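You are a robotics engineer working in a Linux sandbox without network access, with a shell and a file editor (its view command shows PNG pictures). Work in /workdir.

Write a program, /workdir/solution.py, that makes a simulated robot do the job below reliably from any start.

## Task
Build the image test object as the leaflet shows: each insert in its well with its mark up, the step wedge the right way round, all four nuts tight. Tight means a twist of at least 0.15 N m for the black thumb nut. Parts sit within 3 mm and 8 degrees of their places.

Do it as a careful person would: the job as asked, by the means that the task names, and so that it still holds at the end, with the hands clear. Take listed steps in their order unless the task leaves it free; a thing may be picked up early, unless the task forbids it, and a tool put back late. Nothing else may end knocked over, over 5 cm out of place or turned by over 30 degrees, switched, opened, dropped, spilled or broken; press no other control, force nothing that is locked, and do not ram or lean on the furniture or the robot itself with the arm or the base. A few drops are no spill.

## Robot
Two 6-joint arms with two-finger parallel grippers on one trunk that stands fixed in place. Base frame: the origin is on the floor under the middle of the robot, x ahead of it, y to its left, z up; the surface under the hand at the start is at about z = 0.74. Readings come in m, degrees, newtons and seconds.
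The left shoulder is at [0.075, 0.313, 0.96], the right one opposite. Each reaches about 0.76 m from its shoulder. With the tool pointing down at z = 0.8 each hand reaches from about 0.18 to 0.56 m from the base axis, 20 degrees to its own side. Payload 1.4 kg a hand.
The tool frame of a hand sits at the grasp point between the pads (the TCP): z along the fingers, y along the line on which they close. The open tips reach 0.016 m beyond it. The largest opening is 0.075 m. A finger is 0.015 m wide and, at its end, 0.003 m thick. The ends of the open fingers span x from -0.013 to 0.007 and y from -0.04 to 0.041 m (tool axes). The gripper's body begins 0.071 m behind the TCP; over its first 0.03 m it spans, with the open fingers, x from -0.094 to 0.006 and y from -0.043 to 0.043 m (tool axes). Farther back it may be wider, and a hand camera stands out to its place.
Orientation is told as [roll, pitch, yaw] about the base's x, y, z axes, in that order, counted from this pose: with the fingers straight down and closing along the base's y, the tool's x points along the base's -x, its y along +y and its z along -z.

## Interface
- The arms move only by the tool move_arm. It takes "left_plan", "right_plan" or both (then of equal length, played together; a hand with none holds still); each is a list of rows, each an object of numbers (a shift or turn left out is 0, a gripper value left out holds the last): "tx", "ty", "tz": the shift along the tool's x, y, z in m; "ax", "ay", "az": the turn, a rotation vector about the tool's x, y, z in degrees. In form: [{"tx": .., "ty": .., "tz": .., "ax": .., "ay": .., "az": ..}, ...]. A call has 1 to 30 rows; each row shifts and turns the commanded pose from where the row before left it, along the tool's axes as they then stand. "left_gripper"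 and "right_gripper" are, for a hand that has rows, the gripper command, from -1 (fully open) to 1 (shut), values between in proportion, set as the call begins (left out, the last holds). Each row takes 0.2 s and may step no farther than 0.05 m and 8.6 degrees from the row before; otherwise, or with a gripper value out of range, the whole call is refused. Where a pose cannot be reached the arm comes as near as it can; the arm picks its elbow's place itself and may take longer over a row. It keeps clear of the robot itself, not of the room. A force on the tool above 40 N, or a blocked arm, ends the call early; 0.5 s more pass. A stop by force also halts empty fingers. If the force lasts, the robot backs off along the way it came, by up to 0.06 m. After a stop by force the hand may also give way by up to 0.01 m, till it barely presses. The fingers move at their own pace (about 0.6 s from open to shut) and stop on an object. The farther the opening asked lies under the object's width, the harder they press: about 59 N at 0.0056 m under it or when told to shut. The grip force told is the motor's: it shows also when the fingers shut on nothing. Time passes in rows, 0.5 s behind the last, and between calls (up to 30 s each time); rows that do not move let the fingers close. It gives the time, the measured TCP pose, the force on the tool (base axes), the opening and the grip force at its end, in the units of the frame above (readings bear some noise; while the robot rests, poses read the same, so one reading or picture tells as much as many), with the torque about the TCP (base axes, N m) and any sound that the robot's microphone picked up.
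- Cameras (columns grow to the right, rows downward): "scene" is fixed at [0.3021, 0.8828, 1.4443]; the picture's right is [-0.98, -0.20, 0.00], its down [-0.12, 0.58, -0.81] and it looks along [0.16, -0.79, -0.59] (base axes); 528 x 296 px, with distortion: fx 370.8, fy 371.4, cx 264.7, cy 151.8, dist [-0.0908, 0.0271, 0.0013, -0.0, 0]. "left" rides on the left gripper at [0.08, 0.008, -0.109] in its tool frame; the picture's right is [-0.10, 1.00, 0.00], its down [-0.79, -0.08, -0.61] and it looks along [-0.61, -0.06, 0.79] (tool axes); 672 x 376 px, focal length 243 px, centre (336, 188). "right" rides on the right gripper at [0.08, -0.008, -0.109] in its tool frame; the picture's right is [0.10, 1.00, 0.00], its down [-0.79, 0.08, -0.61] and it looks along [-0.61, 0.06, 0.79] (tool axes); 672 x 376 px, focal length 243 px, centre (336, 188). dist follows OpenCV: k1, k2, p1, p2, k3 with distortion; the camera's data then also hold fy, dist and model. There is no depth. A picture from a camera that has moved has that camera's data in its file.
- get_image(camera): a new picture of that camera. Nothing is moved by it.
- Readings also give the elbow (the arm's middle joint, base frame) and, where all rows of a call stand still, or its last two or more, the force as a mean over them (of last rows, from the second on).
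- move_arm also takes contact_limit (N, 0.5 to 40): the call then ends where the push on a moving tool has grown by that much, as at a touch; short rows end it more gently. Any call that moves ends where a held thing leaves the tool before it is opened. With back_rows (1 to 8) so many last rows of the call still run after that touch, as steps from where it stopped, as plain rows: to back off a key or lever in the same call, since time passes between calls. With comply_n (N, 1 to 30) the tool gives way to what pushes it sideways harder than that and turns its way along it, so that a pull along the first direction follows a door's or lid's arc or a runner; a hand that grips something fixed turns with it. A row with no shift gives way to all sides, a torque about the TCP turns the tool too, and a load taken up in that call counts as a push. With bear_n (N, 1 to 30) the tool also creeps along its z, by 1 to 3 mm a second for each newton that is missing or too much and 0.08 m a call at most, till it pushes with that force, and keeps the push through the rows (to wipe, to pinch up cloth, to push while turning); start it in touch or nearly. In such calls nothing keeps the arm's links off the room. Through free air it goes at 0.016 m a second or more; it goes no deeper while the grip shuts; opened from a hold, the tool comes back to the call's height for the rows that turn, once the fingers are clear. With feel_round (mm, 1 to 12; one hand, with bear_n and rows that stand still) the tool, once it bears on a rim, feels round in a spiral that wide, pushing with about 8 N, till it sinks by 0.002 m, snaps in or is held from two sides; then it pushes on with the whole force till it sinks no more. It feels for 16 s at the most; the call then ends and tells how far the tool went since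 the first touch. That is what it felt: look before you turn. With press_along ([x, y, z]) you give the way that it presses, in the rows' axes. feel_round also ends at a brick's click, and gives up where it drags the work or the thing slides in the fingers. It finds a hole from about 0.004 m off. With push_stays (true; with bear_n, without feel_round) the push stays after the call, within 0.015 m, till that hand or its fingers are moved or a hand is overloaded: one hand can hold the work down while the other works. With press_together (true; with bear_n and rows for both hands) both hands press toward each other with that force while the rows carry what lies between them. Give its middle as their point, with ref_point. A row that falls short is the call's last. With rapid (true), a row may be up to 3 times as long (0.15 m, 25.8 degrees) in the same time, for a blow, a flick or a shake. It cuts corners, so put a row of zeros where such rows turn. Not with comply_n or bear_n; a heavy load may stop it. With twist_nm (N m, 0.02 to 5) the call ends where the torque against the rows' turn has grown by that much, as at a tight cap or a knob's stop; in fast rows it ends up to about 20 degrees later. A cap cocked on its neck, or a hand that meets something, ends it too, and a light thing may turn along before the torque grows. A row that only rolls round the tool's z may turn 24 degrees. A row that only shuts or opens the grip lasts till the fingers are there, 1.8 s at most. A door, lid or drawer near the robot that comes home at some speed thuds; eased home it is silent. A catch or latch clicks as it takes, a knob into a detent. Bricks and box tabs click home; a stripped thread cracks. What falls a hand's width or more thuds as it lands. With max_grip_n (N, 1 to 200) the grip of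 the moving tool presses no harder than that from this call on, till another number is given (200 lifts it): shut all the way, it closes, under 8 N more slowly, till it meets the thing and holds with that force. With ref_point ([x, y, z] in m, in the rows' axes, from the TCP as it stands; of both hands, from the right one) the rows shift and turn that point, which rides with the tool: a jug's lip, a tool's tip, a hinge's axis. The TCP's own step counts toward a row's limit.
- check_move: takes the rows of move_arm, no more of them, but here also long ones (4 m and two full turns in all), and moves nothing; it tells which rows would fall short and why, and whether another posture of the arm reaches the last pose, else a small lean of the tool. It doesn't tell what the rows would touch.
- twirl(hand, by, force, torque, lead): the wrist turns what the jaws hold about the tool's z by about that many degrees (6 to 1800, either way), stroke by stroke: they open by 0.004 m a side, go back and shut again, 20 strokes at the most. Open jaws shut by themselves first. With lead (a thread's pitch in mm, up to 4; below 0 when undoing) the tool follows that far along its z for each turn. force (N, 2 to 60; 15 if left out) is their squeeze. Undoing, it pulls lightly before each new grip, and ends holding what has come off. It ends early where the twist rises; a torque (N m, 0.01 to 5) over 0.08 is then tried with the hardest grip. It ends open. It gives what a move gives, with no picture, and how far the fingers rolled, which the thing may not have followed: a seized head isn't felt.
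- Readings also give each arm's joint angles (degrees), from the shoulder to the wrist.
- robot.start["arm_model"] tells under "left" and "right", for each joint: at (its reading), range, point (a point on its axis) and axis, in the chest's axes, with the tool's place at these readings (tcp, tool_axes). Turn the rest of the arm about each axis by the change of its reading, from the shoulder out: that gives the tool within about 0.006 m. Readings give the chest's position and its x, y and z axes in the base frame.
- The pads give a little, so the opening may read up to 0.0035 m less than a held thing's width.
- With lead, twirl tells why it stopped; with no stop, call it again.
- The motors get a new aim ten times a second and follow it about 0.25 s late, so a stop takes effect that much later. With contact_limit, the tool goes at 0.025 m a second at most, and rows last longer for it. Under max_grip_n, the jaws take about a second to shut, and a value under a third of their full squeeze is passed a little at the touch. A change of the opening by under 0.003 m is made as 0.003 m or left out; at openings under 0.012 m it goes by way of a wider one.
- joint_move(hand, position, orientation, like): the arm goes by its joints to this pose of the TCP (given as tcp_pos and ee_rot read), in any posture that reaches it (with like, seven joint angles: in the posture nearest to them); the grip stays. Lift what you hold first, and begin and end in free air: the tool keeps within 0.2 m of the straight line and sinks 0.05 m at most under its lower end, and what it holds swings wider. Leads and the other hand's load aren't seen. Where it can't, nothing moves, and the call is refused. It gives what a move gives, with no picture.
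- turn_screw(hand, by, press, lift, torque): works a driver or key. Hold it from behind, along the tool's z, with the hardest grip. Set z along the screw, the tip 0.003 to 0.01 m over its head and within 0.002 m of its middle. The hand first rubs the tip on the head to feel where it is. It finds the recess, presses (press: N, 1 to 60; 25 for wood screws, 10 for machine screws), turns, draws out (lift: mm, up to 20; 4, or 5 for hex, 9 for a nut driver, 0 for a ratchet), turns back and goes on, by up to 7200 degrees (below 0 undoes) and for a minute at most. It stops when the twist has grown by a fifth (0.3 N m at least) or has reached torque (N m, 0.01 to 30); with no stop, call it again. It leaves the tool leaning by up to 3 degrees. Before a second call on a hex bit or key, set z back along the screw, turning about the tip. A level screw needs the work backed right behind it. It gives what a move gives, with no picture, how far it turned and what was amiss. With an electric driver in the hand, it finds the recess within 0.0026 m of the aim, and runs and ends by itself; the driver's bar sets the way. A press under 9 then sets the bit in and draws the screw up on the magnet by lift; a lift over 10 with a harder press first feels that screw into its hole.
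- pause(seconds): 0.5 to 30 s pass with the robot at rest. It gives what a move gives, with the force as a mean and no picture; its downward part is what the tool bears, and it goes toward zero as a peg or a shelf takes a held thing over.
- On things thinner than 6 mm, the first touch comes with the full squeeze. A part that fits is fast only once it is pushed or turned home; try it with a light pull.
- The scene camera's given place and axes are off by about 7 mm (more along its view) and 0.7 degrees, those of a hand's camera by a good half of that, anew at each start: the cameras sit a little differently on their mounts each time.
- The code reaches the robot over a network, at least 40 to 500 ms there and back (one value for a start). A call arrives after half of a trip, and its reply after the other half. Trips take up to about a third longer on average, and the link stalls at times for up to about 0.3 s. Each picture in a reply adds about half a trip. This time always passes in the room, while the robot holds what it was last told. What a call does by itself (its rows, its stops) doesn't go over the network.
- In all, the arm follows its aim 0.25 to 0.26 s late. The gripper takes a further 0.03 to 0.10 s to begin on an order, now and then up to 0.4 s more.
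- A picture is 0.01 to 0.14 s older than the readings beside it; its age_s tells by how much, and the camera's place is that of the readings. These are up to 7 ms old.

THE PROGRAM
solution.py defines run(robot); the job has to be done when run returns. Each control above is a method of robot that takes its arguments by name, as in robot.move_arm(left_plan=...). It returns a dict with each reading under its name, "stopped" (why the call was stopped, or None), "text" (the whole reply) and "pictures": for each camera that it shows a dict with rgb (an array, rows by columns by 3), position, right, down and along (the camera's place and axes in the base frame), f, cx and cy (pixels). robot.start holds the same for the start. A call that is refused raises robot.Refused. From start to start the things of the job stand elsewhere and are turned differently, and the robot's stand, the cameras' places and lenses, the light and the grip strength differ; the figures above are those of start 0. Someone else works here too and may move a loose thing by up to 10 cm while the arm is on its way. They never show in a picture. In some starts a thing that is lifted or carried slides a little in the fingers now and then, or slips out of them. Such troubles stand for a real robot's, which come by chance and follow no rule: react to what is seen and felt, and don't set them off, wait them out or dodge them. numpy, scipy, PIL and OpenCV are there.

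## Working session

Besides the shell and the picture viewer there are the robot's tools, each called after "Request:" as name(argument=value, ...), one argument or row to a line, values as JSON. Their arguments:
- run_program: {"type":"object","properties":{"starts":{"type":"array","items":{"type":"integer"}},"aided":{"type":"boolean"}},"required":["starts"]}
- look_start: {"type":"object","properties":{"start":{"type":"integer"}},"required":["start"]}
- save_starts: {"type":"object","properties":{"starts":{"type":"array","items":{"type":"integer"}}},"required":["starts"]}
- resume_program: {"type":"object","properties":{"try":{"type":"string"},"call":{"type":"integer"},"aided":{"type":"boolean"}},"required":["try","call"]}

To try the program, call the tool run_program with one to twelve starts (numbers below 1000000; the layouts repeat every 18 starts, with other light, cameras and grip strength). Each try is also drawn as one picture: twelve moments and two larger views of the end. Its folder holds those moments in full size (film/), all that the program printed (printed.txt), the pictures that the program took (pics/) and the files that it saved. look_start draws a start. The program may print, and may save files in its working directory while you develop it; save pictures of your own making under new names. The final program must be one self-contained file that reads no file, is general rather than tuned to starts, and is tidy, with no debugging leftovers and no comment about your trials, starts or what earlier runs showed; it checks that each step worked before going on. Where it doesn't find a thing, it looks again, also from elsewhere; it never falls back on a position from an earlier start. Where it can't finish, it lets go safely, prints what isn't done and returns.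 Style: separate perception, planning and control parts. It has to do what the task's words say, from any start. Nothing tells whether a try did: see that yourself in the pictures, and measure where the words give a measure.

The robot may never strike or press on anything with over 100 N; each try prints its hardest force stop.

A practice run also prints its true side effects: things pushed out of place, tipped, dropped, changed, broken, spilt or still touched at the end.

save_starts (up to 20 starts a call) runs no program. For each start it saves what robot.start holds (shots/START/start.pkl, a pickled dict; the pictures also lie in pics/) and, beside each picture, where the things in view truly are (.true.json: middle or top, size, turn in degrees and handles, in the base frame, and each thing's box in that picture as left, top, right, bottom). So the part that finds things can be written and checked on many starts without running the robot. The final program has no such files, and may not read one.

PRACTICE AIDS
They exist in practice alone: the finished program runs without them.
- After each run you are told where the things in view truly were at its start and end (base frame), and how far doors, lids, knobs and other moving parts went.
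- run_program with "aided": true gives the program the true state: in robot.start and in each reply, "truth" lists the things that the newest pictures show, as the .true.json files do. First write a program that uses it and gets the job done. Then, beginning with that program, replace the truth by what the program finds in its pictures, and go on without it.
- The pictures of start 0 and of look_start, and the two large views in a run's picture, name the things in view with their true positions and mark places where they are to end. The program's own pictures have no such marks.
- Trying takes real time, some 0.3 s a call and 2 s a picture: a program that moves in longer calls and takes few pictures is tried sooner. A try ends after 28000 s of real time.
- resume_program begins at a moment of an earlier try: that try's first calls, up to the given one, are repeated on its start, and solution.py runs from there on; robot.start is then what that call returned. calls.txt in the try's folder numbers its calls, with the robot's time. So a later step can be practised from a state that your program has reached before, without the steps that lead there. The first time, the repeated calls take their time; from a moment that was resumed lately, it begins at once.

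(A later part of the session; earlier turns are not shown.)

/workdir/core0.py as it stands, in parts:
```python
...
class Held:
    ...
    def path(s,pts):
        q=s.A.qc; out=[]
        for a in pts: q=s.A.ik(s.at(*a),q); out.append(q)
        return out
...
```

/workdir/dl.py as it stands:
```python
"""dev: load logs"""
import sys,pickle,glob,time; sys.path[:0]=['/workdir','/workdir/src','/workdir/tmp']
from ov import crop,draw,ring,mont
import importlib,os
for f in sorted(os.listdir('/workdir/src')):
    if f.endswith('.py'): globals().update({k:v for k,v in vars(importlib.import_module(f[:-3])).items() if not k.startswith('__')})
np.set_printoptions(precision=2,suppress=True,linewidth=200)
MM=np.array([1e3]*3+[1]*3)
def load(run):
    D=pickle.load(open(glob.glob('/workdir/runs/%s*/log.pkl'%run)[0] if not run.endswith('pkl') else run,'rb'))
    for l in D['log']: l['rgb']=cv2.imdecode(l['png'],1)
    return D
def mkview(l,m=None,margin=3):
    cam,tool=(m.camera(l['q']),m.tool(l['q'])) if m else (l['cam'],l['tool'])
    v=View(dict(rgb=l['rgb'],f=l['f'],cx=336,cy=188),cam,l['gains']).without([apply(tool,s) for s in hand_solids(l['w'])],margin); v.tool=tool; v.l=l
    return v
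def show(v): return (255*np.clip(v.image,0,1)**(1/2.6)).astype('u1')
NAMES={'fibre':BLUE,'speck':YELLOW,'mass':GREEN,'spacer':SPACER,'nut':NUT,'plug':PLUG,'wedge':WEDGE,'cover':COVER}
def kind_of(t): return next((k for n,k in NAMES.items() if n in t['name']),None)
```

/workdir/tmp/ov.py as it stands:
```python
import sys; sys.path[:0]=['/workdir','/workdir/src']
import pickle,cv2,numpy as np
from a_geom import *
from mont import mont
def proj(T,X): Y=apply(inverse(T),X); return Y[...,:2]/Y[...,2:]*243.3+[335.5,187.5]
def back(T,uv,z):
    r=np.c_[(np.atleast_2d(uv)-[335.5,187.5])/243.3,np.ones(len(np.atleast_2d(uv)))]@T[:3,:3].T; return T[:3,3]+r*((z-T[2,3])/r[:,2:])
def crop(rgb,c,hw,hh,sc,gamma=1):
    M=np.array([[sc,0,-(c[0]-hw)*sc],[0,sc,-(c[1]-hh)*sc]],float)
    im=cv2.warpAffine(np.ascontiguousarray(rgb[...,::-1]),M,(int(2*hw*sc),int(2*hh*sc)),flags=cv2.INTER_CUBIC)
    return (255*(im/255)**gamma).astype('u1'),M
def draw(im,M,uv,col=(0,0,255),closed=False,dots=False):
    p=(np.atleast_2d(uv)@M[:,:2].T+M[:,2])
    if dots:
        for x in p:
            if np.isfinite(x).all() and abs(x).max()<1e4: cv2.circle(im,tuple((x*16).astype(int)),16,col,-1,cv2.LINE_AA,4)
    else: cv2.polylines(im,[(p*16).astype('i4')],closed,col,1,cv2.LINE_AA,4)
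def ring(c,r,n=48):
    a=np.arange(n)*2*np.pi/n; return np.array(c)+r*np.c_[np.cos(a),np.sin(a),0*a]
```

```bash
cd /workdir && cat src/h_arm.py devlog.py lg r; ls tmp/*.py; ls runs
```

```text
from g_plan import *
# ----------------------------------------------------------------------------
# Control: one arm
# ----------------------------------------------------------------------------

PARK = np.array([-25.0, 15, 90, 70, 90, 0])
GRIP_FORCE = 30


class Setback(Exception):
    """A step did not work."""


class Arm:
    """Moves an arm along joint paths, making up for the friction and the softness of its joints.

    lags holds how far each joint trails its command, going down and going up. held is the part
    in the fingers and grip its pose in the tool frame.
    """

    def __init__(self, robot, hand):
        self.robot, self.hand, self.model = robot, hand, ArmModel(robot.start, hand)
        self.lags = np.array([[-0.33, -0.7, -0.45, -0.35, -0.45, -0.42], [0.27, 0.7, 0.35, 0.4, 0.45, 0.42]])
        self.gains, self.held, self.grip = np.ones(3), None, None
        self.read(robot.start)
        self.anchor()

    def read(self, reply):
        """Takes the joints from a reply, refined by the tool pose, which is told more finely."""
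        self.reply, self.width = reply, reply[self.hand + "_grip_width"]
        joints = np.array(reply[self.hand + "_joint angles"])[JOINTS]
        tool, jacobian = self.model.chain.jacobian(joints)
        weights = np.array([1000.0] * 3 + [1] * 3)
        system = np.vstack([jacobian * weights[:, None], np.eye(6)])
        wanted = np.r_[difference(read_pose(reply, self.hand), tool) * weights, np.zeros(6)]
        self.joints = joints + np.linalg.lstsq(system, wanted, rcond=None)[0]

    @property
    def tool(self):
        return self.model.tool(self.joints)

    def anchor(self):
        """Sets the commanded pose to the present one, so that it is known exactly."""
        reply, hand = self.reply, self.hand
        self.command, self.adrift = read_pose(reply, hand), False
        with contextlib.suppress(self.robot.Refused):
            self.read(self.robot.joint_move(hand=hand, position=list(reply[hand + "_tcp_pos"]),
                                            orientation=list(reply[hand + "_ee_rot"]),
                                            like=list(reply[hand + "_joint angles"])))

    def commands(self, path, pushes, relax):
        """Joint commands that lead the path by friction and by the forces to be exerted.

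        With relax they end where friction holds the joints from both sides. Also gives the way
        that each joint last went.
        """
        middle, band = self.lags.mean(0), np.diff(self.lags, axis=0)[0] / 2
        load = UP * (self.held.kind.weight if self.held else 0)
        commands, ways = [], np.zeros(6)
        for before, joints, push in zip([self.joints] + path, path, np.broadcast_to(pushes, (len(path), 3))):
            ways = np.where(np.abs(joints - before) > 0.01, np.sign(joints - before), ways)
            commands.append(joints + middle + band * ways + self.model.lean(joints, push + load))
        return commands + [commands[-1], commands[-1] - band * ways] * relax, ways

    def rows(self, commands, scale):
        """The rows for joint commands, rounded as the robot rounds them, with the poses they give."""
        rows, reached = [], self.command
        for joints in commands:
            start, goal = reached, self.model.chain.forward(joints)
            whole = difference(goal, start)
            count = int(max(np.linalg.norm(whole[:3]) / 0.049, np.linalg.norm(whole[3:]) / 8.5) / scale) + 1
            for part in range(1, count + 1):
                step = inverse(reached) @ nudged(start, whole * part / count)
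                shift, spin = np.round(step[:3, 3], 4), np.round(turn_of(step[:3, :3]), 2)
                reached = reached @ pose(shift, turn(spin))
                rows.append((dict(zip(("tx", "ty", "tz", "ax", "ay", "az"), np.r_[shift, spin].tolist())), reached))
        return rows

    def send(self, rows, width, **options):
        if width is not None:
            options[self.hand + "_gripper"] = float(np.clip(1 - 2 * width / OPEN, -1, 1))
        for first in range(0, len(rows), 30):
            plan, poses = zip(*rows[first:first + 30])
            try:
                self.read(self.robot.move_arm(**{self.hand + "_plan": list(plan)}, **options))
            except self.robot.Refused as refusal:
                raise Setback(f"a move was refused ({refusal})") from refusal
            self.command = poses[-1]
            if self.reply["stopped"] or "out of reach" in self.reply["text"]:
                self.command, self.adrift = read_pose(self.reply, self.hand), True
                raise Setback(self.reply["stopped"] or "a pose is out of reach")
        if self.held and not self.holds(self.held.kind):
            raise Setback(f"the {self.held.kind.name} has left the fingers")

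    def play(self, path, width=None, push=0.0, relax=True, free=False, **options):
        """Follows a joint path. From a path through free air it learns the joints' lags."""
        commands, ways = self.commands(path, push, relax)
        self.send(self.rows(commands, 3 if options.get("rapid") else 1), width, **options)
        if free:
            self.lags += 0.5 * np.clip(path[-1] - self.joints, -0.4, 0.4) * [ways < 0, ways > 0]

    def slide(self, *tools, pace=0.01, **options):
        """Goes straight from one tool pose to the next."""
        path = [self.joints]
        for tool in tools:
            path += line(self.model, path[-1], tool, pace) or self.out_of_reach()
        self.play(path[1:], **options)

    def trace(self, tools, **options):
        """Goes through tool poses, one to a row."""
        self.play(follow(self.model, self.joints, tools) or self.out_of_reach(), **options)

    def travel(self, goal, blocks, width=None):
        """Goes over all blocks to some joint angles or to a tool pose."""
        joints = goal if goal.ndim == 1 else self.model.solve(goal)
        if joints is None:
            self.out_of_reach()
        if self.adrift:
            self.anchor()
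        points = hand_points(round(max(self.width, width or 0), 2))
        if self.held:
            points = np.vstack([points, apply(self.grip, self.held.kind.bulk)])
        self.play(route(self.model, self.joints, joints, points, blocks), width, free=True)

    def out_of_reach(self):
        raise Setback(f"the {self.hand} arm does not reach there")

    def holds(self, kind):
        return abs(self.width + 0.001 - kind.width) < 0.0035

    def twist(self):
        """The torque against a clockwise turn: the lesser of that about the tool and that at the last joint."""
        force, torque = self.reply[self.hand + "_contact_force"], self.reply[self.hand + "_wrist_torque"]
        slopes = self.model.chain.jacobian(self.joints)[1][:, 5]
        return min(torque[2], (np.degrees(slopes[:3]) @ force + slopes[3:] @ torque) * np.sign(slopes[5]))

    def close(self, force=GRIP_FORCE):
        self.send([({"tz": 0.0}, self.command)], 0.0, max_grip_n=force)

    def release(self, width):
        """Stops pressing on what the fingers hold, then opens them."""
        self.held = None
        self.play([self.joints], relax=False)
        self.send([({"tz": 0.0}, self.command)], width)

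    def picture(self):
        return self.robot.get_image(camera=self.hand)["pictures"][self.hand]

    def look(self, picture=None):
        view = View(picture or self.picture(), self.model.camera(self.joints), self.gains)
        return view.without([apply(self.tool, solid) for solid in hand_solids(self.width)], 3)

    def lower_held(self, drop):
        """Takes the held part to hang that much lower, along the line of sight that pictures leave open."""
        frame = self.tool @ self.grip
        sight = frame[:3, 3] - self.model.camera(self.joints)[:3, 3]
        self.grip = inverse(self.tool) @ shifted(frame, sight * drop / -sight[2])

    def tune_camera(self):
        """Finds the camera's colour cast and its place on the hand; tells whether the fingers showed."""
        picture = self.picture()
        self.gains = self.gains * colour_gains(self.look(picture))
        return self.model.find_fingers([self.robot.start["pictures"][self.hand], picture], self.width)

    def find_held(self, view):
        """Corrects the grip by how the held part shows; returns the view without that part."""
        kind, guess = self.held.kind, self.tool @ self.grip
        axes = turn((0, 0, bearing(self.tool[:3, 1]) - 90))
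        trials = [Sighting(view, kind, guess, [0.002, 0.0006, 0.0015, 0.5, 2, 3], axes=axes,
                           start=shifted(guess, axes @ (x, 0, z))) for x, z in box((0, 0.003, -0.003), (0, -0.003))]
        best = max(trials, key=lambda trial: trial.score)
        if best.quality > 0.5:
            self.grip = inverse(self.tool) @ kind.turned_like(best.pose, guess)
        return view.without([] if kind is COVER else [apply(self.tool @ self.grip, kind.corners)], 2)
"""Development-only logging and checkpoints."""
import pickle, time, sys, os, cv2, numpy as np
from i_job import *
import i_job
np.set_printoptions(precision=1,suppress=True,linewidth=200)
LOG=[]; MOVES=[]; CALLS=[0]; LAST={}; MM=np.array([1e3]*3+[1]*3); TXT=open('dev.txt','a',buffering=1)
NAMES={'fibre':BLUE,'speck':YELLOW,'mass':GREEN,'spacer':SPACER,'nut':NUT,'plug':PLUG,'wedge':WEDGE,'cover':COVER}
def kind_of(t): return next((k for n,k in NAMES.items() if n in t['name']),None)
def note(*a): print('[%d %.0fs]'%(CALLS[0],LAST.get('clock',0)),*a,file=TXT)
class Spy:
    def __init__(s,r): s.r=r; s.start=r.start; s.Refused=r.Refused
    def __getattr__(s,n):
        f=getattr(s.r,n)
        def g(**k):
            CALLS[0]+=1; d=f(**k); LAST[n]=d
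            if 'clock' in d: LAST['clock']=d['clock']
            if n!='get_image': MOVES.append(dict(call=CALLS[0],n=n,tag=tag(4,5),k={a:(len(b) if 'plan' in a else b) for a,b in k.items()},d={a:b for a,b in d.items() if a not in('pictures','truth')}))
            if d.get('stopped'): note('STOPPED',d['stopped'])
            if 'heard' in d.get('text','').lower() or 'sound' in d.get('text','').lower(): note('SOUND',[l for l in d['text'].splitlines() if 'heard' in l.lower() or 'sound' in l.lower()])
            return d
        return g
def tag(skip,n=2):
    f=sys._getframe(1); out=[]
    while f:
        if f.f_code.co_filename.endswith(('i_job.py','h_arm.py')): out.append(f.f_code.co_name)
        f=f.f_back
    return '<'.join(out[:n])
def wrap_method(cls,name,after,before=None):
    old=getattr(cls,name)
    def new(s,*a,**k):
        b=before(s,*a,**k) if before else None
        r=old(s,*a,**k); after(s,r,b,*a,**k); return r
    setattr(cls,name,new)
def after_look(s,v,b,*a):
    d=LAST['get_image']; v.index=len(LOG)
    LOG.append(dict(tag=tag(1),h=s.hand,q=s.joints,w=s.width,png=cv2.imencode('.png',d['pictures'][s.hand]['rgb'])[1],f=v.focal,cam=v.camera,tool=s.tool,gains=s.gains,errors=s.model.errors,truth=d.get('truth'),call=CALLS[0],clock=LAST.get('clock'),held=s.held and s.held.kind.name,grip=s.grip,plate=JOB[0].bench.plate,filled=[JOB[0].bench.seats.index(x) for x in JOB[0].bench.filled]))
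wrap_method(Arm,'look',after_look)
JOB=[None]
def truth_plate():
    for t in LAST['get_image'].get('truth') or []:
        if 'insert plate' in t['name']: LAST['tp']=flat_pose(*t['centre'][:2],PLATE_TOP,t['yaw'])
    return LAST.get('tp')
def after_track(s,f,b,v,*a):
    tp=truth_plate(); LOG[-1]['fit']=f and f.pose
    note(' plate',tag(1),f and 'n%d q%.2f'%(f.support,f.quality),f and b is not None and 'd'+str(difference(f.pose,b)*MM),f and tp is not None and 'err'+str(difference(f.pose,tp)*MM) or '')
wrap_method(Bench,'track_plate',after_track,lambda s,*a:s.plate)
def after_confirm(s,ok,b,v,p):
    T=[t for t in LAST['get_image'].get('truth') or [] if kind_of(t) is p.kind]
    note(' confirm',p.kind.name,ok,'d',difference(p.pose,b)*MM,'err',min([(p.pose[:3,3]-t['centre'])*1e3 for t in T],key=np.linalg.norm,default=None))
wrap_method(Bench,'confirm',after_confirm,lambda s,v,p:p.pose)
BS=[None]
import h_arm,e_bench
def bs(*a,**k): BS[0]=best_sighting(*a,**k); return BS[0]
h_arm.best_sighting=bs; e_bench.best_sighting=bs
def sg(): return 'q%.2f c%.2f s%.2f'%(BS[0].quality,BS[0].colour,BS[0].share)
class Sg(Sighting):
    def __init__(s,*a,**k):
        Sighting.__init__(s,*a,**k)
        if BS[0] is None or s.score>BS[0].score: BS[0]=s
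h_arm.Sighting=Sg
def before_held(s,v): BS[0]=None; return s.grip
def after_held(s,r,b,v): LOG[-1]['grip2']=s.grip; note(' held',sg(),'d',difference(s.grip,b)*MM)
wrap_method(Arm,'find_held',after_held,before_held)
def after_height(s,h,b,v,seat):
    tp=truth_plate(); e=''
    T=[t for t in LAST['get_image'].get('truth') or [] if kind_of(t) is seat.kind]
    if T and tp is not None:
        e=min([difference(inverse(tp)@flat_pose(*t['centre'],t['yaw']),seat.frame)*MM for t in T],key=lambda d:np.linalg.norm(d[:3])); e[5]=wrap(e[5],seat.kind.symmetry or 1e-3); e=e[[0,1,2,5]]
    note(' height',h and '%.1f'%(h*1e3),sg(),'true',e)
wrap_method(Bench,'height_in_seat',after_height)
def after_play(s,r,b,path,*a,**k):
    t=tag(1,3); FR.append(dict(t=t,h=s.hand,path=np.array([b[1]]+path),lags=b[0],q=s.joints,k=k,load=s.held and s.held.kind.weight))
    if 'look_at' in t or 'park' in t: return
    note('  move',t,len(path),'miss',difference(s.tool,s.model.tool(path[-1]))*MM,'w%.1f'%(s.width*1e3),'z%.1f'%(s.tool[2,3]*1e3))
FR=[]
wrap_method(Arm,'play',after_play,lambda s,*a,**k:(s.lags.copy(),s.joints))
wrap_method(Arm,'close',lambda s,r,b,*a:note('  close w%.1f'%(s.width*1e3),s.reply[s.hand+'_gripper_force']))
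wrap_method(Arm,'lower_held',lambda s,r,b,d:note('  CONTACT',s.held.kind.name,'%.1f'%(d*1e3)))
wrap_method(Job,'search',lambda s,r,b,k,n:note('searched',k.name,[(p.pose[:3,3]*100,round(lean_of(p.pose)),round(p.evidence,1)) for p in s.bench.likeliest(k)]))
i_job.print=lambda *a:(note('PRINT',*a),print(*a))
wrap_method(Job,'is_tight',lambda s,r,b,arm,f:note('TIGHT',r,'%.2f'%arm.twist(),'strokes',sum('twist_nm' in m['k'] for m in MOVES)))
wrap_method(Job,'screw',lambda s,r,b,*a:note('THREADED',r))
wrap_method(Job,'tour',lambda s,r,b,arm:note('tour',arm.hand,len(r),'misfit %.2f'%arm.model.misfit,arm.model.errors/arm.model.SPREADS))
def cg(*a):
    c=(choose_grasp if len(a)==5 else choose_righting)(*a); note('grasp',round(lean_of(a[2].pose)),a[2].kind.name,a[2].pose[:3,3]*100,c and ('RL'[c[0].side>0],round(180-lean_of(c[1])),c[2] is not None and c[2][:2,3]*100)); return c
i_job.choose_grasp=cg; i_job.choose_righting=cg
class P(pickle.Pickler):
    def persistent_id(s,o):
        if isinstance(o,Kind) and o in KINDS: return 'K%d'%KINDS.index(o)
        if isinstance(o,Spy): return 'R'
class U(pickle.Unpickler):
    def persistent_load(s,i): return s.robot if i=='R' else KINDS[int(i[1:])]
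def checkpoint(job,k):
    keep={p:p.views for p in job.bench.parts}
    for p in keep: p.views=p.views[:3] if p.kind is WEDGE else []
    with open('ck%02d.pkl'%k,'wb') as f: P(f).dump((job,CALLS[0]))
    for p in keep: p.views=keep[p]
    note('CHECKPOINT',k,'call',CALLS[0],'cpu %.0f'%time.process_time())
def restore(path,robot):
    u=U(open(path,'rb')); u.robot=robot; job,CALLS[0]=u.load(); b=job.bench; n=[b.seats.index(x) for x in b.filled]; b.seats=leaflet(); b.filled=[b.seats[i] for i in n]; job.done=list(b.filled)
    for a in job.arms.values(): a.adrift=True
    if max([p.evidence for p in b.parts],default=0)>20:
        for p in b.parts: p.evidence/=50
        for k in KINDS:
            for p in [p for p in b.parts if p.kind is k and p not in b.likeliest(k)]: p.doubt()
    return job
C_OLD=[0]
def save(**k): pickle.dump(dict(log=LOG,moves=MOVES,fr=FR,**k),open('log.pkl','wb'))

def final(job):
    """true errors of all seats, from the newest truth of each"""
    out=[]
    for cam in ('scene',): LAST['get_image']=job.active.robot.get_image(camera=cam)
    note('DONE',len(job.done))
#!/bin/sh
# lg RUN [grep-pattern]: compact dev log
for f in /workdir/runs/$1*/dev.txt; do echo "== $f"; grep -v "tour<\|release\|<let_go\|Trace\|File\|\^\^\|~~" $f | grep -E "${2:-.}" | sed 's/<fill//; s/  */ /g; s/\[ /[/g; s/ \]/]/g; s/ insert//' | cut -c1-${3:-150}; done
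#!/bin/sh
cd /workdir; python3 -c "import sys; sys.path.insert(0,'/workdir'); sys.argv=sys.argv[1:]; exec(open('tmp/'+sys.argv[0]+'.py').read())" "$@"
tmp/a1.py
tmp/a10.py
tmp/a11.py
tmp/a12.py
tmp/a13.py
tmp/a14.py
tmp/a15.py
tmp/a16.py
tmp/a17.py
tmp/a18.py
tmp/a19.py
tmp/a2.py
tmp/a20.py
tmp/a3.py
tmp/a4.py
tmp/a5.py
tmp/a6.py
tmp/a7.py
tmp/a8.py
tmp/a9.py
tmp/an.py
tmp/an2.py
tmp/an3.py
tmp/b1.py
tmp/b2.py
tmp/b3.py
tmp/b4.py
tmp/b5.py
tmp/b6.py
tmp/ba.py
tmp/ck.py
tmp/e1.py
tmp/e2.py
tmp/e3.py
tmp/e4.py
tmp/e5.py
tmp/e6.py
tmp/e7.py
tmp/ed.py
tmp/f1.py
tmp/fit1.py
tmp/h1.py
tmp/h2.py
tmp/h3.py
tmp/h4.py
tmp/h_arm_old.py
tmp/mk.py
tmp/n1.py
tmp/n2.py
tmp/n3.py
tmp/n4.py
tmp/n5.py
tmp/n6.py
tmp/ov.py
tmp/rect.py
tmp/search.py
tmp/survey_exp.py
tmp/synth.py
tmp/t1.py
tmp/t2.py
tmp/t3.py
tmp/t4.py
tmp/t5.py
tmp/t6.py
tmp/t7.py
tmp/t8.py
tmp/tips.py
tmp/v1.py
tmp/v2.py
tmp/v3.py
tmp/x1.py
tmp/x2.py
tmp/x3.py
002_start1
003_start0
004_start0
005_start3
006_start3
007_start3
008_start3
009_start3
010_start3
011_start3
012_start3
013_start3
014_start12
014_start4
014_start5
014_start7
015_start0
016_start0
016_start9
017_start0
018_start0
019_start0
020_start0
021_start0
022_start0
023_start0
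024_start0
025_start0
026_start0
027_start0
028_start0
029_start0
030_start1
030_start2
030_start3
030_start4
```

```bash
cd /workdir && cat tmp/v3.py tmp/v2.py tmp/ck.py tmp/ed.py; ./lg 030_start3 "grasp|confirm|held|CONTACT|height|THREAD|TIGHT|searched|PRINT|STOP|SOUND|close" 170 | awk -F'[[ ]' '$2>505 && $2<640' | head -90
```

```text
from dl import *
# v3 RUN cols scale calls: whole pictures
D=load(sys.argv[1]); ims=[]; sc=float(sys.argv[3])
for l in D['log']:
    if str(l['call']) in sys.argv[4:]:
        im=cv2.resize(l['rgb'][:,:,::-1].copy(),None,fx=sc,fy=sc,interpolation=cv2.INTER_CUBIC); cv2.putText(im,'%d %s'%(l['call'],l['tag']),(3,14),0,.5,(255,255,0)); ims.append(im)
mont(ims,'tmp/m.png',int(sys.argv[2]),1)
from dl import *
# v2 RUN hw,hh,sc calls: edge agreement of the held part / seated part / part to take
D=load(sys.argv[1]); ims=[]; K={k.name:k for k in KINDS}; hw,hh,sc=map(float,sys.argv[2].split(',')); S=leaflet()
for l in D['log']:
    if str(l['call']) not in sys.argv[3:]: continue
    v=mkview(l); ax=turn((0,0,bearing(l['tool'][:3,1])-90))
    if l['held']: k=K[l['held']]; P=l['tool']@l['grip']; sp=[.002,.0006,.0015,.5,2,3]
    elif 'check' in l['tag']: s=S[l['filled'][-1]]; k=s.kind; P=l['fit']@s.frame; sp=[.0005,.0005,.004,.5,.5,1]
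    else:
        s=min([s for k in KINDS for s in detect(v,k,l['tool'][:3,3],.04,True)],key=lambda s:apart(s.pose,l['tool']),default=None); k,P=(s.kind,s.pose) if s else (None,l['tool']); sp=[.003,.003,.001,.3,.3,3]
    im,M=crop(show(v),v.project(P[:3,3]),hw,hh,sc); t=''
    if k:
        f=Fit([v],k.shape,P,sp,axes=ax); m=f.matches[0]; uv=v.project(apply(f.pose,m.local)); t='q%.2f'%f.quality
        if len(uv): draw(im,M,uv[f.agree>.5],(0,255,0),dots=True); draw(im,M,uv[f.agree<=.5],(0,0,255),dots=True)
    cv2.putText(im,'%d %s'%(l['call'],t),(3,14),0,.5,(255,255,255)); ims.append(im)
mont(ims,'tmp/m.png',max(1,int(1500//(2*hw*sc))),1)
import sys,os,glob; sys.path[:0]=['/workdir','/workdir/src']; os.chdir('/tmp')
from devlog import *
os.chdir('/workdir')
def ck(run,n): return restore(glob.glob('/workdir/runs/%s*/ck%02d.pkl'%(run,n))[0],None)
def gmap(b,extra=None,name='tmp/m.png'):
    g=b.ground; im=np.zeros(g.SIZE+(3,),'u1'); im[g.seen]=(60,60,160); im[g.tray]=(150,150,150); im[g.bare]=(80,170,80)
    im=cv2.resize(im,None,fx=4,fy=4,interpolation=0); px=lambda p:tuple(int(v) for v in (np.array(p[:2])-g.ORIGIN)/g.CELL*4)
    for x,y,yaw,hx,hy,r,top in b.blocks()[2:]:
        if hx: cv2.polylines(im,[np.array([px(p) for p in apply(flat_pose(x,y,0,yaw),[(hx,hy,0),(-hx,hy,0),(-hx,-hy,0),(hx,-hy,0)])])],True,(255,255,255))
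        else: cv2.circle(im,px((x,y)),int(r*1000),(0,int(min(255,(top-TABLE)*2500)),255))
    cv2.imwrite(name,np.ascontiguousarray(im.transpose(1,0,2)[::-1,::-1]))
def sub(f,a,b,n=1):
    p='/workdir/'+(f if '.' in f else [x for x in __import__('glob').glob('/workdir/src/%s_*.py'%f)][0][9:]); s=open(p).read()
    assert s.count(a)>=1,('NOT FOUND',f,a[:70]); assert n==0 or s.count(a)==n,('COUNT',s.count(a),a[:70]); open(p,'w').write(s.replace(a,b))
def between(f,a,b,new):
    p='/workdir/'+(f if '.' in f else [x for x in __import__('glob').glob('/workdir/src/%s_*.py'%f)][0][9:]); s=open(p).read()
    assert s.count(a)==1,('COUNT',s.count(a),a); i=s.index(a); j=s.index(b,i+len(a)) if b else len(s); open(p,'w').write(s[:i]+new+s[j:])
[509 1003s] close w22.8 21.9
[510 1005s] STOPPED stopped in row 5 (right hand): the torque grew by the amount asked; the commanded pose is now the measured one
[511 1006s] close w21.6 56.6
[515 1010s] TIGHT True 0.39 strokes 28
[519 1015s] height 0.4 q0.73 c0.99 s1.00 true 
[519 1015s] grasp 0 nut [59.9 -28.3 75.3] ('R', 20, array([38.4, -14.4]))
[522 1021s] confirm nut True d [-5.1 3.9 -0.5 0. -0.1 0.] err None
[524 1026s] close w22.8 27.9
[529 1036s] grasp 0 nut [38.5 -14.3 74.8] ('R', 0, False)
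[531 1039s] confirm nut True d [1.9 -0.3 -0.6 0. -0.1 -0.] err None
[533 1044s] close w22.8 27.4
[536 1051s] held q0.68 c0.98 s0.60 d [0.7 -0.2 -0.6 -0. -0.6 -0.]
[537 1054s] STOPPED stopped in row 6 (right hand): the held thing left the tool; the commanded pose is now the measured one
[537 1054s] PRINT Trying again: stopped in row 6 (right hand): the held thing left the tool; the commanded pose is now the measured one.
[572 1118s] searched nut [(array([64.9, -27.6, 75.2]), 0, np.float64(2.9))]
[572 1118s] grasp 0 nut [64.9 -27.6 75.2] ('R', 30, array([43.2, -40.]))
[575 1127s] confirm nut False d [0. 0. 0. 0. 0. 0.] err [14.6 -73.1 1.3]
[575 1127s] PRINT Trying again: the nut is not where it was.
[607 1186s] searched nut [(array([63.1, -19.5, 75.3]), 0, np.float64(2.2))]
[607 1186s] grasp 0 nut [63.1 -19.5 75.3] ('R', 30, array([43.2, -40.]))
[610 1196s] confirm nut True d [-0.1 -3. -0.9 -0. -0.1 0.] err [-3.1 4.8 1.]
[612 1201s] close w21.3 28.7
[617 1211s] grasp 0 nut [43.6 -40.2 74.9] ('R', 0, False)
[619 1214s] confirm nut True d [1.4 1.5 -1.5 -0. -0. 0.] err [-2.3 2.1 0.5]
[621 1219s] close w21.6 28.1
[624 1228s] held q0.50 c0.98 s0.53 d [-0.4 -0.1 -0.6 -0. -0.9 0.]
[626 1232s] CONTACT nut 4.0
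[629 1243s] THREADED False
[632 1252s] held q0.40 c0.96 s0.55 d [0. 0. 0. 0. 0. 0.]
[634 1256s] CONTACT nut 4.0
[637 1267s] THREADED False
```

```bash
cd /workdir && python3 - <<'E'
import sys; sys.path.insert(0,'/workdir')
from dl import *
D=load('030_start3')
print([(l['call'],l['tag'][:14]) for l in D['log'] if 530<l['call']<640])
E
./r v3 030_start3 3 0.8 531 536 541 543 545 575 610 619 624
```

```text
[(531, 'take<fill'), (536, 'find_plate<app'), (543, 'look_at<search'), (545, 'look_at<search'), (547, 'look_at<search'), (549, 'look_at<search'), (551, 'look_at<search'), (553, 'look_at<search'), (555, 'look_at<search'), (557, 'look_at<search'), (559, 'look_at<search'), (562, 'look_at<search'), (564, 'look_at<search'), (566, 'look_at<search'), (568, 'look_at<search'), (570, 'look_at<search'), (572, 'look_at<search'), (575, 'take<fill'), (580, 'look_at<search'), (582, 'look_at<search'), (584, 'look_at<search'), (586, 'look_at<search'), (588, 'look_at<search'), (590, 'look_at<search'), (592, 'look_at<search'), (594, 'look_at<search'), (597, 'look_at<search'), (599, 'look_at<search'), (601, 'look_at<search'), (603, 'look_at<search'), (605, 'look_at<search'), (607, 'look_at<search'), (610, 'take<fill'), (619, 'take<fill'), (624, 'find_plate<app'), (632, 'find_plate<app')]
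```

View /workdir/tmp/m.png

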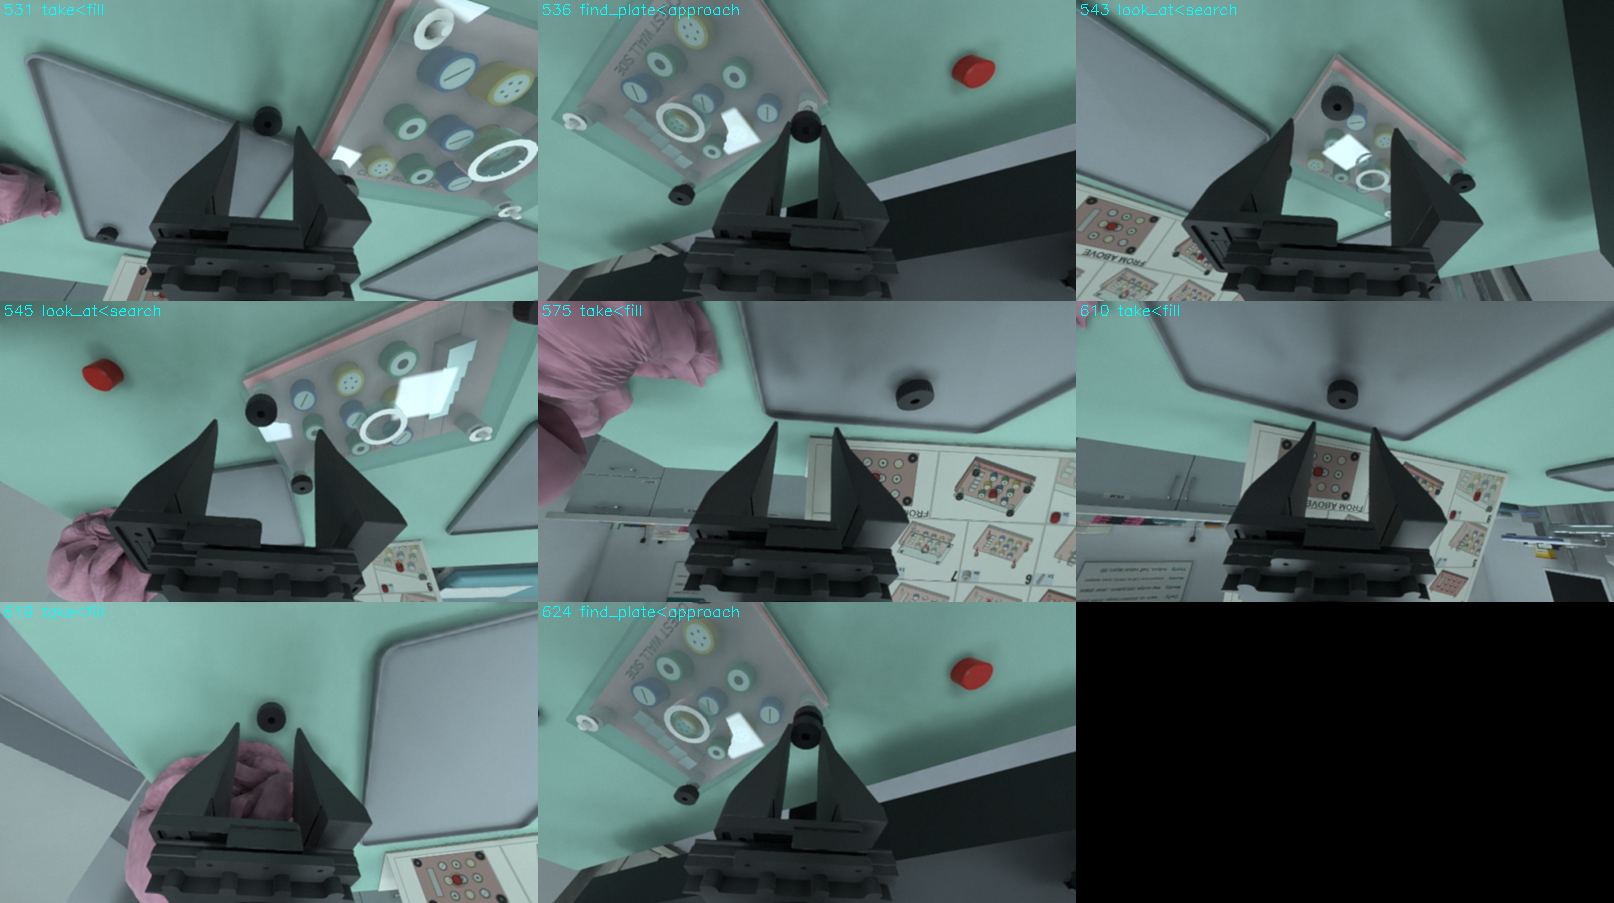

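```bash
cd /workdir && ./lg 030_start4 "grasp|confirm|held|CONTACT|height|THREAD|TIGHT|searched|PRINT|STOP|SOUND" 130 | awk -F'[[ ]' '$2>515 && $2<700' | head -40; python3 - <<'E'
import sys; sys.path.insert(0,'/workdir')
from dl import *
D=load('030_start4')
print([l['call'] for l in D['log'] if 518<l['call']<680])
E
./r v3 030_start4 3 0.8 520 525 532 534 536 564 
```

```text
[519 1128s] grasp 0 nut [46.7 -25.6 74.9] ('R', 0, False)
[521 1133s] confirm nut True d [-0.5 -2. 0.3 -0. -0.1 -0.] err None
[525 1142s] held q0.74 c0.98 s0.67 d [0.8 -0.3 -0.7 -0. -0.8 0.]
[526 1144s] STOPPED stopped in row 3 (right hand): the held thing left the tool; the commanded pose is now the measured one
[526 1144s] PRINT Trying again: stopped in row 3 (right hand): the held thing left the tool; the commanded pose is now the measure
[561 1209s] searched nut [(array([65.5, -20.4, 75.3]), 0, np.float64(3.3))]
[561 1209s] grasp 0 nut [65.5 -20.4 75.3] ('R', 40, array([44.8, -27.2]))
[564 1220s] confirm nut False d [0. 0. 0. 0. 0. 0.] err None
[564 1220s] PRINT Trying again: the nut is not where it was.
[594 1274s] searched nut [(array([65.6, -20.3, 75.6]), 90, np.float64(1.9))]
[594 1274s] grasp 90 nut [65.6 -20.3 75.6] None
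[594 1274s] grasp 90 nut [65.6 -20.3 75.6] None
[594 1274s] PRINT Trying again: no nut can be reached.
[628 1337s] searched nut [(array([65.2, -20.4, 75.5]), 90, np.float64(0.7))]
[628 1337s] grasp 90 nut [65.2 -20.4 75.5] ('R', 130, array([38.4, -22.4]))
[630 1342s] confirm nut True d [-0.4 1.3 2.5 -0. -0. -1.1] err None
[637 1358s] grasp 90 nut [39. -22.2 75.3] ('R', 62, array([38.4, -22.4]))
[637 1358s] PRINT Trying again: the right arm does not reach there.
[671 1420s] searched nut [(array([39.7, -22. , 74.9]), 0, np.float64(3.1))]
[671 1420s] grasp 0 nut [39.7 -22. 74.9] ('R', 0, False)
[674 1428s] confirm nut True d [-1.5 -0.6 -0.4 -0. -0. 0.] err None
[678 1439s] held q0.39 c0.99 s0.53 d [0. 0. 0. 0. 0. 0.]
[680 1444s] CONTACT nut 4.0
[683 1454s] THREADED False
[686 1462s] held q0.30 c0.99 s0.53 d [0. 0. 0. 0. 0. 0.]
[688 1467s] CONTACT nut 4.0
[691 1478s] THREADED False
[694 1486s] held q0.34 c0.99 s0.58 d [0. 0. 0. 0. 0. 0.]
[696 1490s] CONTACT nut 4.0
[699 1500s] THREADED False
[699 1500s] PRINT Trying again: the nut did not go in.
[521, 525, 532, 534, 536, 538, 540, 542, 544, 546, 548, 551, 553, 555, 557, 559, 561, 564, 569, 571, 573, 575, 577, 579, 581, 584, 586, 588, 590, 592, 594, 599, 601, 603, 605, 607, 609, 611, 613, 615, 618, 620, 622, 624, 626, 628, 630, 642, 644, 646, 648, 650, 652, 654, 656, 658, 661, 663, 665, 667, 669, 671, 674, 678]
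```

View /workdir/tmp/m.png

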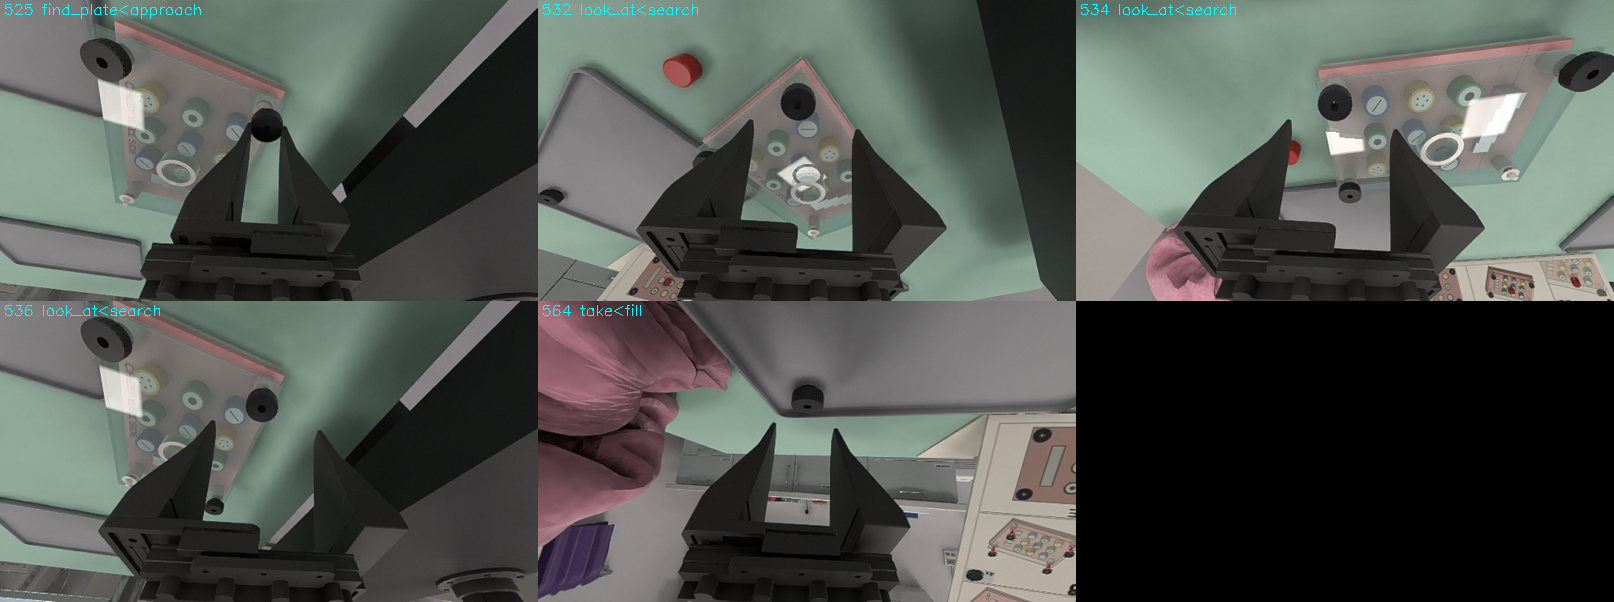

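```bash
cd /workdir && cat dl.py; python3 - <<'E'
import sys; sys.path.insert(0,'/workdir')
from dl import *
for run,calls in (('030_start3',range(533,540)),('030_start4',range(522,529))):
    D=load(run)
    for m in D['moves']:
        if m['call'] in calls: d=m['d']; print(run,m['call'],m['tag'][:40],m['k'],d['right_tcp_pos'],d['right_grip_width'],d['right_gripper_force'],d['right_contact_force'])
E
grep -h "left the tool\|left the fingers" runs/030*/dev.txt | grep PRINT | cut -c1-120; grep -h SOUND runs/030*/dev.txt | cut -c1-200
```

```text
"""dev: load logs"""
import sys,pickle,glob,time; sys.path[:0]=['/workdir','/workdir/src','/workdir/tmp']
from ov import crop,draw,ring,mont
import importlib,os
for f in sorted(os.listdir('/workdir/src')):
    if f.endswith('.py'): globals().update({k:v for k,v in vars(importlib.import_module(f[:-3])).items() if not k.startswith('__')})
np.set_printoptions(precision=2,suppress=True,linewidth=200)
MM=np.array([1e3]*3+[1]*3)
def load(run):
    D=pickle.load(open(glob.glob('/workdir/runs/%s*/log.pkl'%run)[0] if not run.endswith('pkl') else run,'rb'))
    for l in D['log']: l['rgb']=cv2.imdecode(l['png'],1)
    return D
def mkview(l,m=None,margin=3):
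    cam,tool=(m.camera(l['q']),m.tool(l['q'])) if m else (l['cam'],l['tool'])
    v=View(dict(rgb=l['rgb'],f=l['f'],cx=336,cy=188),cam,l['gains']).without([apply(tool,s) for s in hand_solids(l['w'])],margin); v.tool=tool; v.l=l
    return v
def show(v): return (255*np.clip(v.image,0,1)**(1/2.6)).astype('u1')
NAMES={'fibre':BLUE,'speck':YELLOW,'mass':GREEN,'spacer':SPACER,'nut':NUT,'plug':PLUG,'wedge':WEDGE,'cover':COVER}
def kind_of(t): return next((k for n,k in NAMES.items() if n in t['name']),None)
030_start3 533 send<close<take<fill<complete {'right_plan': 1, 'max_grip_n': 30, 'right_gripper': 1.0} [0.3933, -0.147, 0.7681] 0.0228 27.4 [-2.2, -0.9, 0.8]
030_start3 534 send<play<travel<approach<put {'right_plan': 30} [0.2942, -0.0981, 0.8232] 0.0228 26.4 [0.5, 0.0, 1.1]
030_start3 535 send<play<travel<approach<put {'right_plan': 1} [0.2951, -0.0993, 0.8236] 0.0228 26.3 [-0.3, 0.2, 0.1]
030_start3 537 send<play<slide<put<fill {'right_plan': 6} [0.2977, -0.1, 0.8213] 0.0012 0.0 [-0.2, 0.5, 1.4]
030_start3 538 send<play<release<free_hand<complete {'right_plan': 1} [0.2976, -0.0993, 0.8217] 0.0 44.0 [-0.5, -1.8, -0.3]
030_start3 539 send<release<free_hand<complete {'right_plan': 1, 'right_gripper': 0.7813333333333333} [0.2976, -0.0993, 0.8218] 0.0081 0.1 [-0.7, -0.9, -0.6]
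030_start4 522 send<play<slide<take<fill {'right_plan': 8} [0.4757, -0.2519, 0.7679] 0.0422 0.1 [-1.4, 0.3, 1.8]
030_start4 523 send<close<take<fill<complete {'right_plan': 1, 'max_grip_n': 30, 'right_gripper': 1.0} [0.4758, -0.2515, 0.7677] 0.0221 30.7 [1.5, 0.6, 1.4]
030_start4 524 send<play<travel<approach<put {'right_plan': 21} [0.2711, -0.0988, 0.8197] 0.0221 31.1 [-0.8, 1.2, -0.3]
030_start4 526 send<play<slide<put<fill {'right_plan': 6} [0.2727, -0.0985, 0.8213] 0.0 6.8 [1.6, -0.3, 1.1]
030_start4 527 send<play<release<free_hand<complete {'right_plan': 1} [0.273, -0.099, 0.8214] 0.0 6.4 [-0.4, -0.5, 0.4]
030_start4 528 send<release<free_hand<complete {'right_plan': 1, 'right_gripper': 0.8133333333333334} [0.2734, -0.0991, 0.8214] 0.0059 0.0 [-0.6, 0.5, -0.8]
[104 240s] PRINT Trying again: stopped in row 6 (left hand): the held thing left the tool; the commanded pose is now the
[398 868s] PRINT Trying again: stopped in row 1 (right hand): the held thing left the tool; the commanded pose is now th
[664 1418s] PRINT Trying again: stopped in row 2 (right hand): the held thing left the tool; the commanded pose is now t
[665 1419s] PRINT Trying again: stopped in row 1 (right hand): the held thing left the tool; the commanded pose is now t
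[537 1054s] PRINT Trying again: stopped in row 6 (right hand): the held thing left the tool; the commanded pose is now t
[526 1144s] PRINT Trying again: stopped in row 3 (right hand): the held thing left the tool; the commanded pose is now t
```

```bash
cd /workdir && ./lg 030_start2 "grasp|confirm|held|CONTACT|height|THREAD|TIGHT|searched|PRINT|STOP|SOUND|sink" 150 | awk -F'[[ ]' '$2>300 && $2<480' | head -70
```

```text
[302 662s] held q0.69 c0.98 s0.58 d [-0.1 -0. 0.1 0.1 -0.5 -0.]
[304 667s] move slide<sink<put 7 miss [-0.4 0.7 1.1 0.2 0.2 0.1] w15.2 z802.7
[305 669s] move slide<sink<put 5 miss [-0.2 -0.1 21.8 -0.3 -0.3 -0.] w15.2 z801.4
[307 672s] held q0.71 c0.96 s0.58 d [-0.2 0.1 0.1 0.1 -0.1 -0.]
[309 677s] move slide<sink<put 8 miss [0.3 0.1 12.3 -0.2 -0.2 0.2] w15.2 z814.3
[309 677s] CONTACT spacer -0.7
[311 685s] move trace<sink<put 30 miss [-5.9 1.9 -3.5 0.8 1.1 -0.2] w15.2 z802.7
[312 687s] move slide<sink<put 5 miss [-1.2 -0.8 22.3 -0.3 -0.2 -0.1] w15.2 z801.6
[312 687s] PRINT Trying again: the spacer did not go in.
[324 717s] searched spacer [(array([46.4, 1.5, 74.9]), 0, np.float64(6.6)), (array([44.5, 35.6, 75.3]), 0, np.float64(2.8)), (array([49.7, 35.9, 75.3]
[324 717s] grasp 0 spacer [46.4 1.5 74.9] ('R', 10, False)
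[326 723s] confirm spacer True d [1.1 -1.2 -0.8 -0. -0.2 -0.] err [5.2 1.1 -1.]
[330 731s] held q0.78 c0.99 s0.56 d [0.9 -0.1 -0.3 0.2 0.1 -0.]
[332 737s] move slide<sink<put 7 miss [-0.7 -0.3 0.6 0. 0. -0.1] w14.8 z801.3
[333 739s] move slide<sink<put 5 miss [-0.3 -0. 5.1 -0. 0. 0.] w14.8 z783.8
[337 743s] height 1.4 q0.87 c0.64 s0.75 true [0.6 -1.5 1. -0.]
[337 743s] grasp 90 spacer [44.7 -9.4 74.6] ('R', 110, array([33.6, -20.8]))
[339 748s] confirm spacer False d [0. 0. 0. 0. 0. 0.] err [4.9 1.2 -1.]
[339 748s] PRINT Trying again: the spacer is not where it was.
[348 767s] searched spacer [(array([44.5, 35.6, 75.3]), 0, np.float64(2.8)), (array([49.7, 35.9, 75.3]), 0, np.float64(2.3)), (array([44.6, -9.3, 74.6
[348 767s] grasp 90 spacer [44.6 -9.3 74.6] ('R', 110, array([33.6, -20.8]))
[350 774s] confirm spacer False d [0. 0. 0. 0. 0. 0.] err [4.3 2.3 -1.]
[350 774s] PRINT Trying again: the spacer is not where it was.
[357 787s] searched spacer [(array([44.5, 35.6, 75.3]), 0, np.float64(2.8)), (array([49.7, 35.9, 75.3]), 0, np.float64(2.3)), (array([44.7, -9.3, 74.6
[357 787s] grasp 90 spacer [44.7 -9.3 74.6] ('R', 110, array([33.6, -20.8]))
[359 791s] confirm spacer False d [0. 0. 0. 0. 0. 0.] err [4.8 1.9 -0.5]
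[359 791s] PRINT Trying again: the spacer is not where it was.
[364 799s] searched spacer [(array([44.5, 35.6, 75.3]), 0, np.float64(2.8)), (array([49.7, 35.9, 75.3]), 0, np.float64(2.3)), (array([44.7, -9.4, 74.7
[364 799s] grasp 90 spacer [44.7 -9.4 74.7] ('R', 110, array([33.6, -20.8]))
[366 804s] confirm spacer False d [0. 0. 0. 0. 0. 0.] err [5.1 0.8 0.]
[366 804s] PRINT Trying again: the spacer is not where it was.
[373 817s] searched spacer [(array([44.5, 35.6, 75.3]), 0, np.float64(2.8)), (array([49.7, 35.9, 75.3]), 0, np.float64(2.3)), (array([44.7, -9.4, 74.6
[373 817s] grasp 90 spacer [44.7 -9.4 74.6] ('R', 90, array([32. , -27.2]))
[375 820s] confirm spacer True d [-1.8 0.9 2.5 0.1 0.2 1.3] err [3. 2.4 1.7]
[377 825s] STOPPED stopped in row 1 (right hand): the force on the tool passed its limit at 40 N (the readings are from after the stop); the commanded
[377 825s] PRINT Trying again: stopped in row 1 (right hand): the force on the tool passed its limit at 40 N (the readings are from after the stop); t
[380 830s] searched spacer [(array([44.5, 35.6, 75.3]), 0, np.float64(2.8)), (array([49.7, 35.9, 75.3]), 0, np.float64(2.3)), (array([44.5, -9.3, 74.9
[380 830s] grasp 90 spacer [44.5 -9.3 74.9] ('R', 90, array([32. , -27.2]))
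[383 833s] confirm spacer True d [0.6 0.4 -1.8 0. 0. 0.2] err [3.6 1.7 -0.1]
[385 838s] PRINT Trying again: the fingers missed the spacer.
[394 857s] searched spacer [(array([44.5, 35.6, 75.3]), 0, np.float64(2.8)), (array([49.7, 35.9, 75.3]), 0, np.float64(2.3)), (array([45. , -9.3, 74.6
[394 857s] grasp 90 spacer [45. -9.3 74.6] ('R', 90, array([32. , -27.2]))
[396 863s] confirm spacer True d [-1.1 0.8 0.3 0.1 0.2 -1.] err [3.8 1.2 -0.3]
[398 868s] STOPPED stopped in row 1 (right hand): the held thing left the tool; the commanded pose is now the measured one
[398 868s] PRINT Trying again: stopped in row 1 (right hand): the held thing left the tool; the commanded pose is now the measured one.
[401 873s] searched spacer [(array([44.5, 35.6, 75.3]), 0, np.float64(2.8)), (array([49.7, 35.9, 75.3]), 0, np.float64(2.3)), (array([44.9, -9.2, 74.7
[401 873s] grasp 90 spacer [44.9 -9.2 74.7] ('R', 90, array([32. , -27.2]))
[404 877s] confirm spacer True d [2.1 -2. 0.3 0. 0.1 0.6] err [3.9 2.2 -0.]
[411 893s] grasp 90 spacer [32.1 -27.2 74.8] ('R', 62, array([36.8, -28.8]))
[414 902s] confirm spacer True d [-2. -3.2 -0.6 -0. 0. -0.1] err [2.6 -0.7 0.4]
[421 920s] grasp 0 spacer [37.4 -28.8 75.2] ('R', 0, False)
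[423 924s] confirm spacer True d [-5.3 -0.7 -3.2 -0.1 -0. 0.] err [2.3 1.5 -0.2]
[427 934s] held q0.71 c0.98 s0.52 d [0.3 -0.1 -0.4 -0. 0.4 0.]
[429 939s] move slide<sink<put 7 miss [1.9 2. 13.5 0.6 -0.4 0.1] w14.4 z814.4
[429 939s] CONTACT spacer 0.5
[431 947s] move trace<sink<put 30 miss [-3.2 0.4 7.9 -0.1 0.1 0.2] w14.4 z814.3
[433 950s] held q0.73 c0.98 s0.52 d [-0. -0.1 0.1 0.2 0.1 -0.]
[435 955s] move slide<sink<put 8 miss [0.1 0.1 -1.4 0. 0. 0.2] w14.1 z799.4
[436 957s] move slide<sink<put 4 miss [0.2 -0.3 5.8 0.1 0.2 -0.] w14.1 z784.5
[440 961s] height 0.0 q0.88 c0.76 s0.74 true [-1.6 1.7 1. 0.]
[440 961s] grasp 0 spacer [44.5 35.6 75.3] ('L', 0, False)
[443 971s] confirm spacer True d [-1.1 2.1 0. 0.2 -0.1 -0.] err [-49. 2. -0.2]
[447 982s] held q0.74 c1.00 s0.42 d [0.9 0. 0.4 -0. -0.4 0.]
[449 987s] move slide<sink<put 7 miss [-0.7 1. -2.7 0.1 -0.2 0.1] w14.1 z796.9
[450 989s] move slide<sink<put 4 miss [0.2 0. 5.2 -0.2 -0.1 0.] w14.1 z782.8
[454 993s] height -0.6 q0.92 c0.93 s0.73 true [0.4 -0. 1. -0.]
[454 993s] grasp 0 spacer [49.7 35.9 75.3] ('L', 0, False)
[456 1000s] confirm spacer True d [-0.3 -1.3 -0. -0.1 -0.1 -0.] err [3.4 1.5 0.1]
[460 1010s] held q0.78 c1.00 s0.48 d [0.6 0.4 0.1 -0.1 0.1 0.]
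[462 1015s] move slide<sink<put 7 miss [-0.6 0.7 -0.4 0.1 0.1 0.] w15.2 z800.3
```

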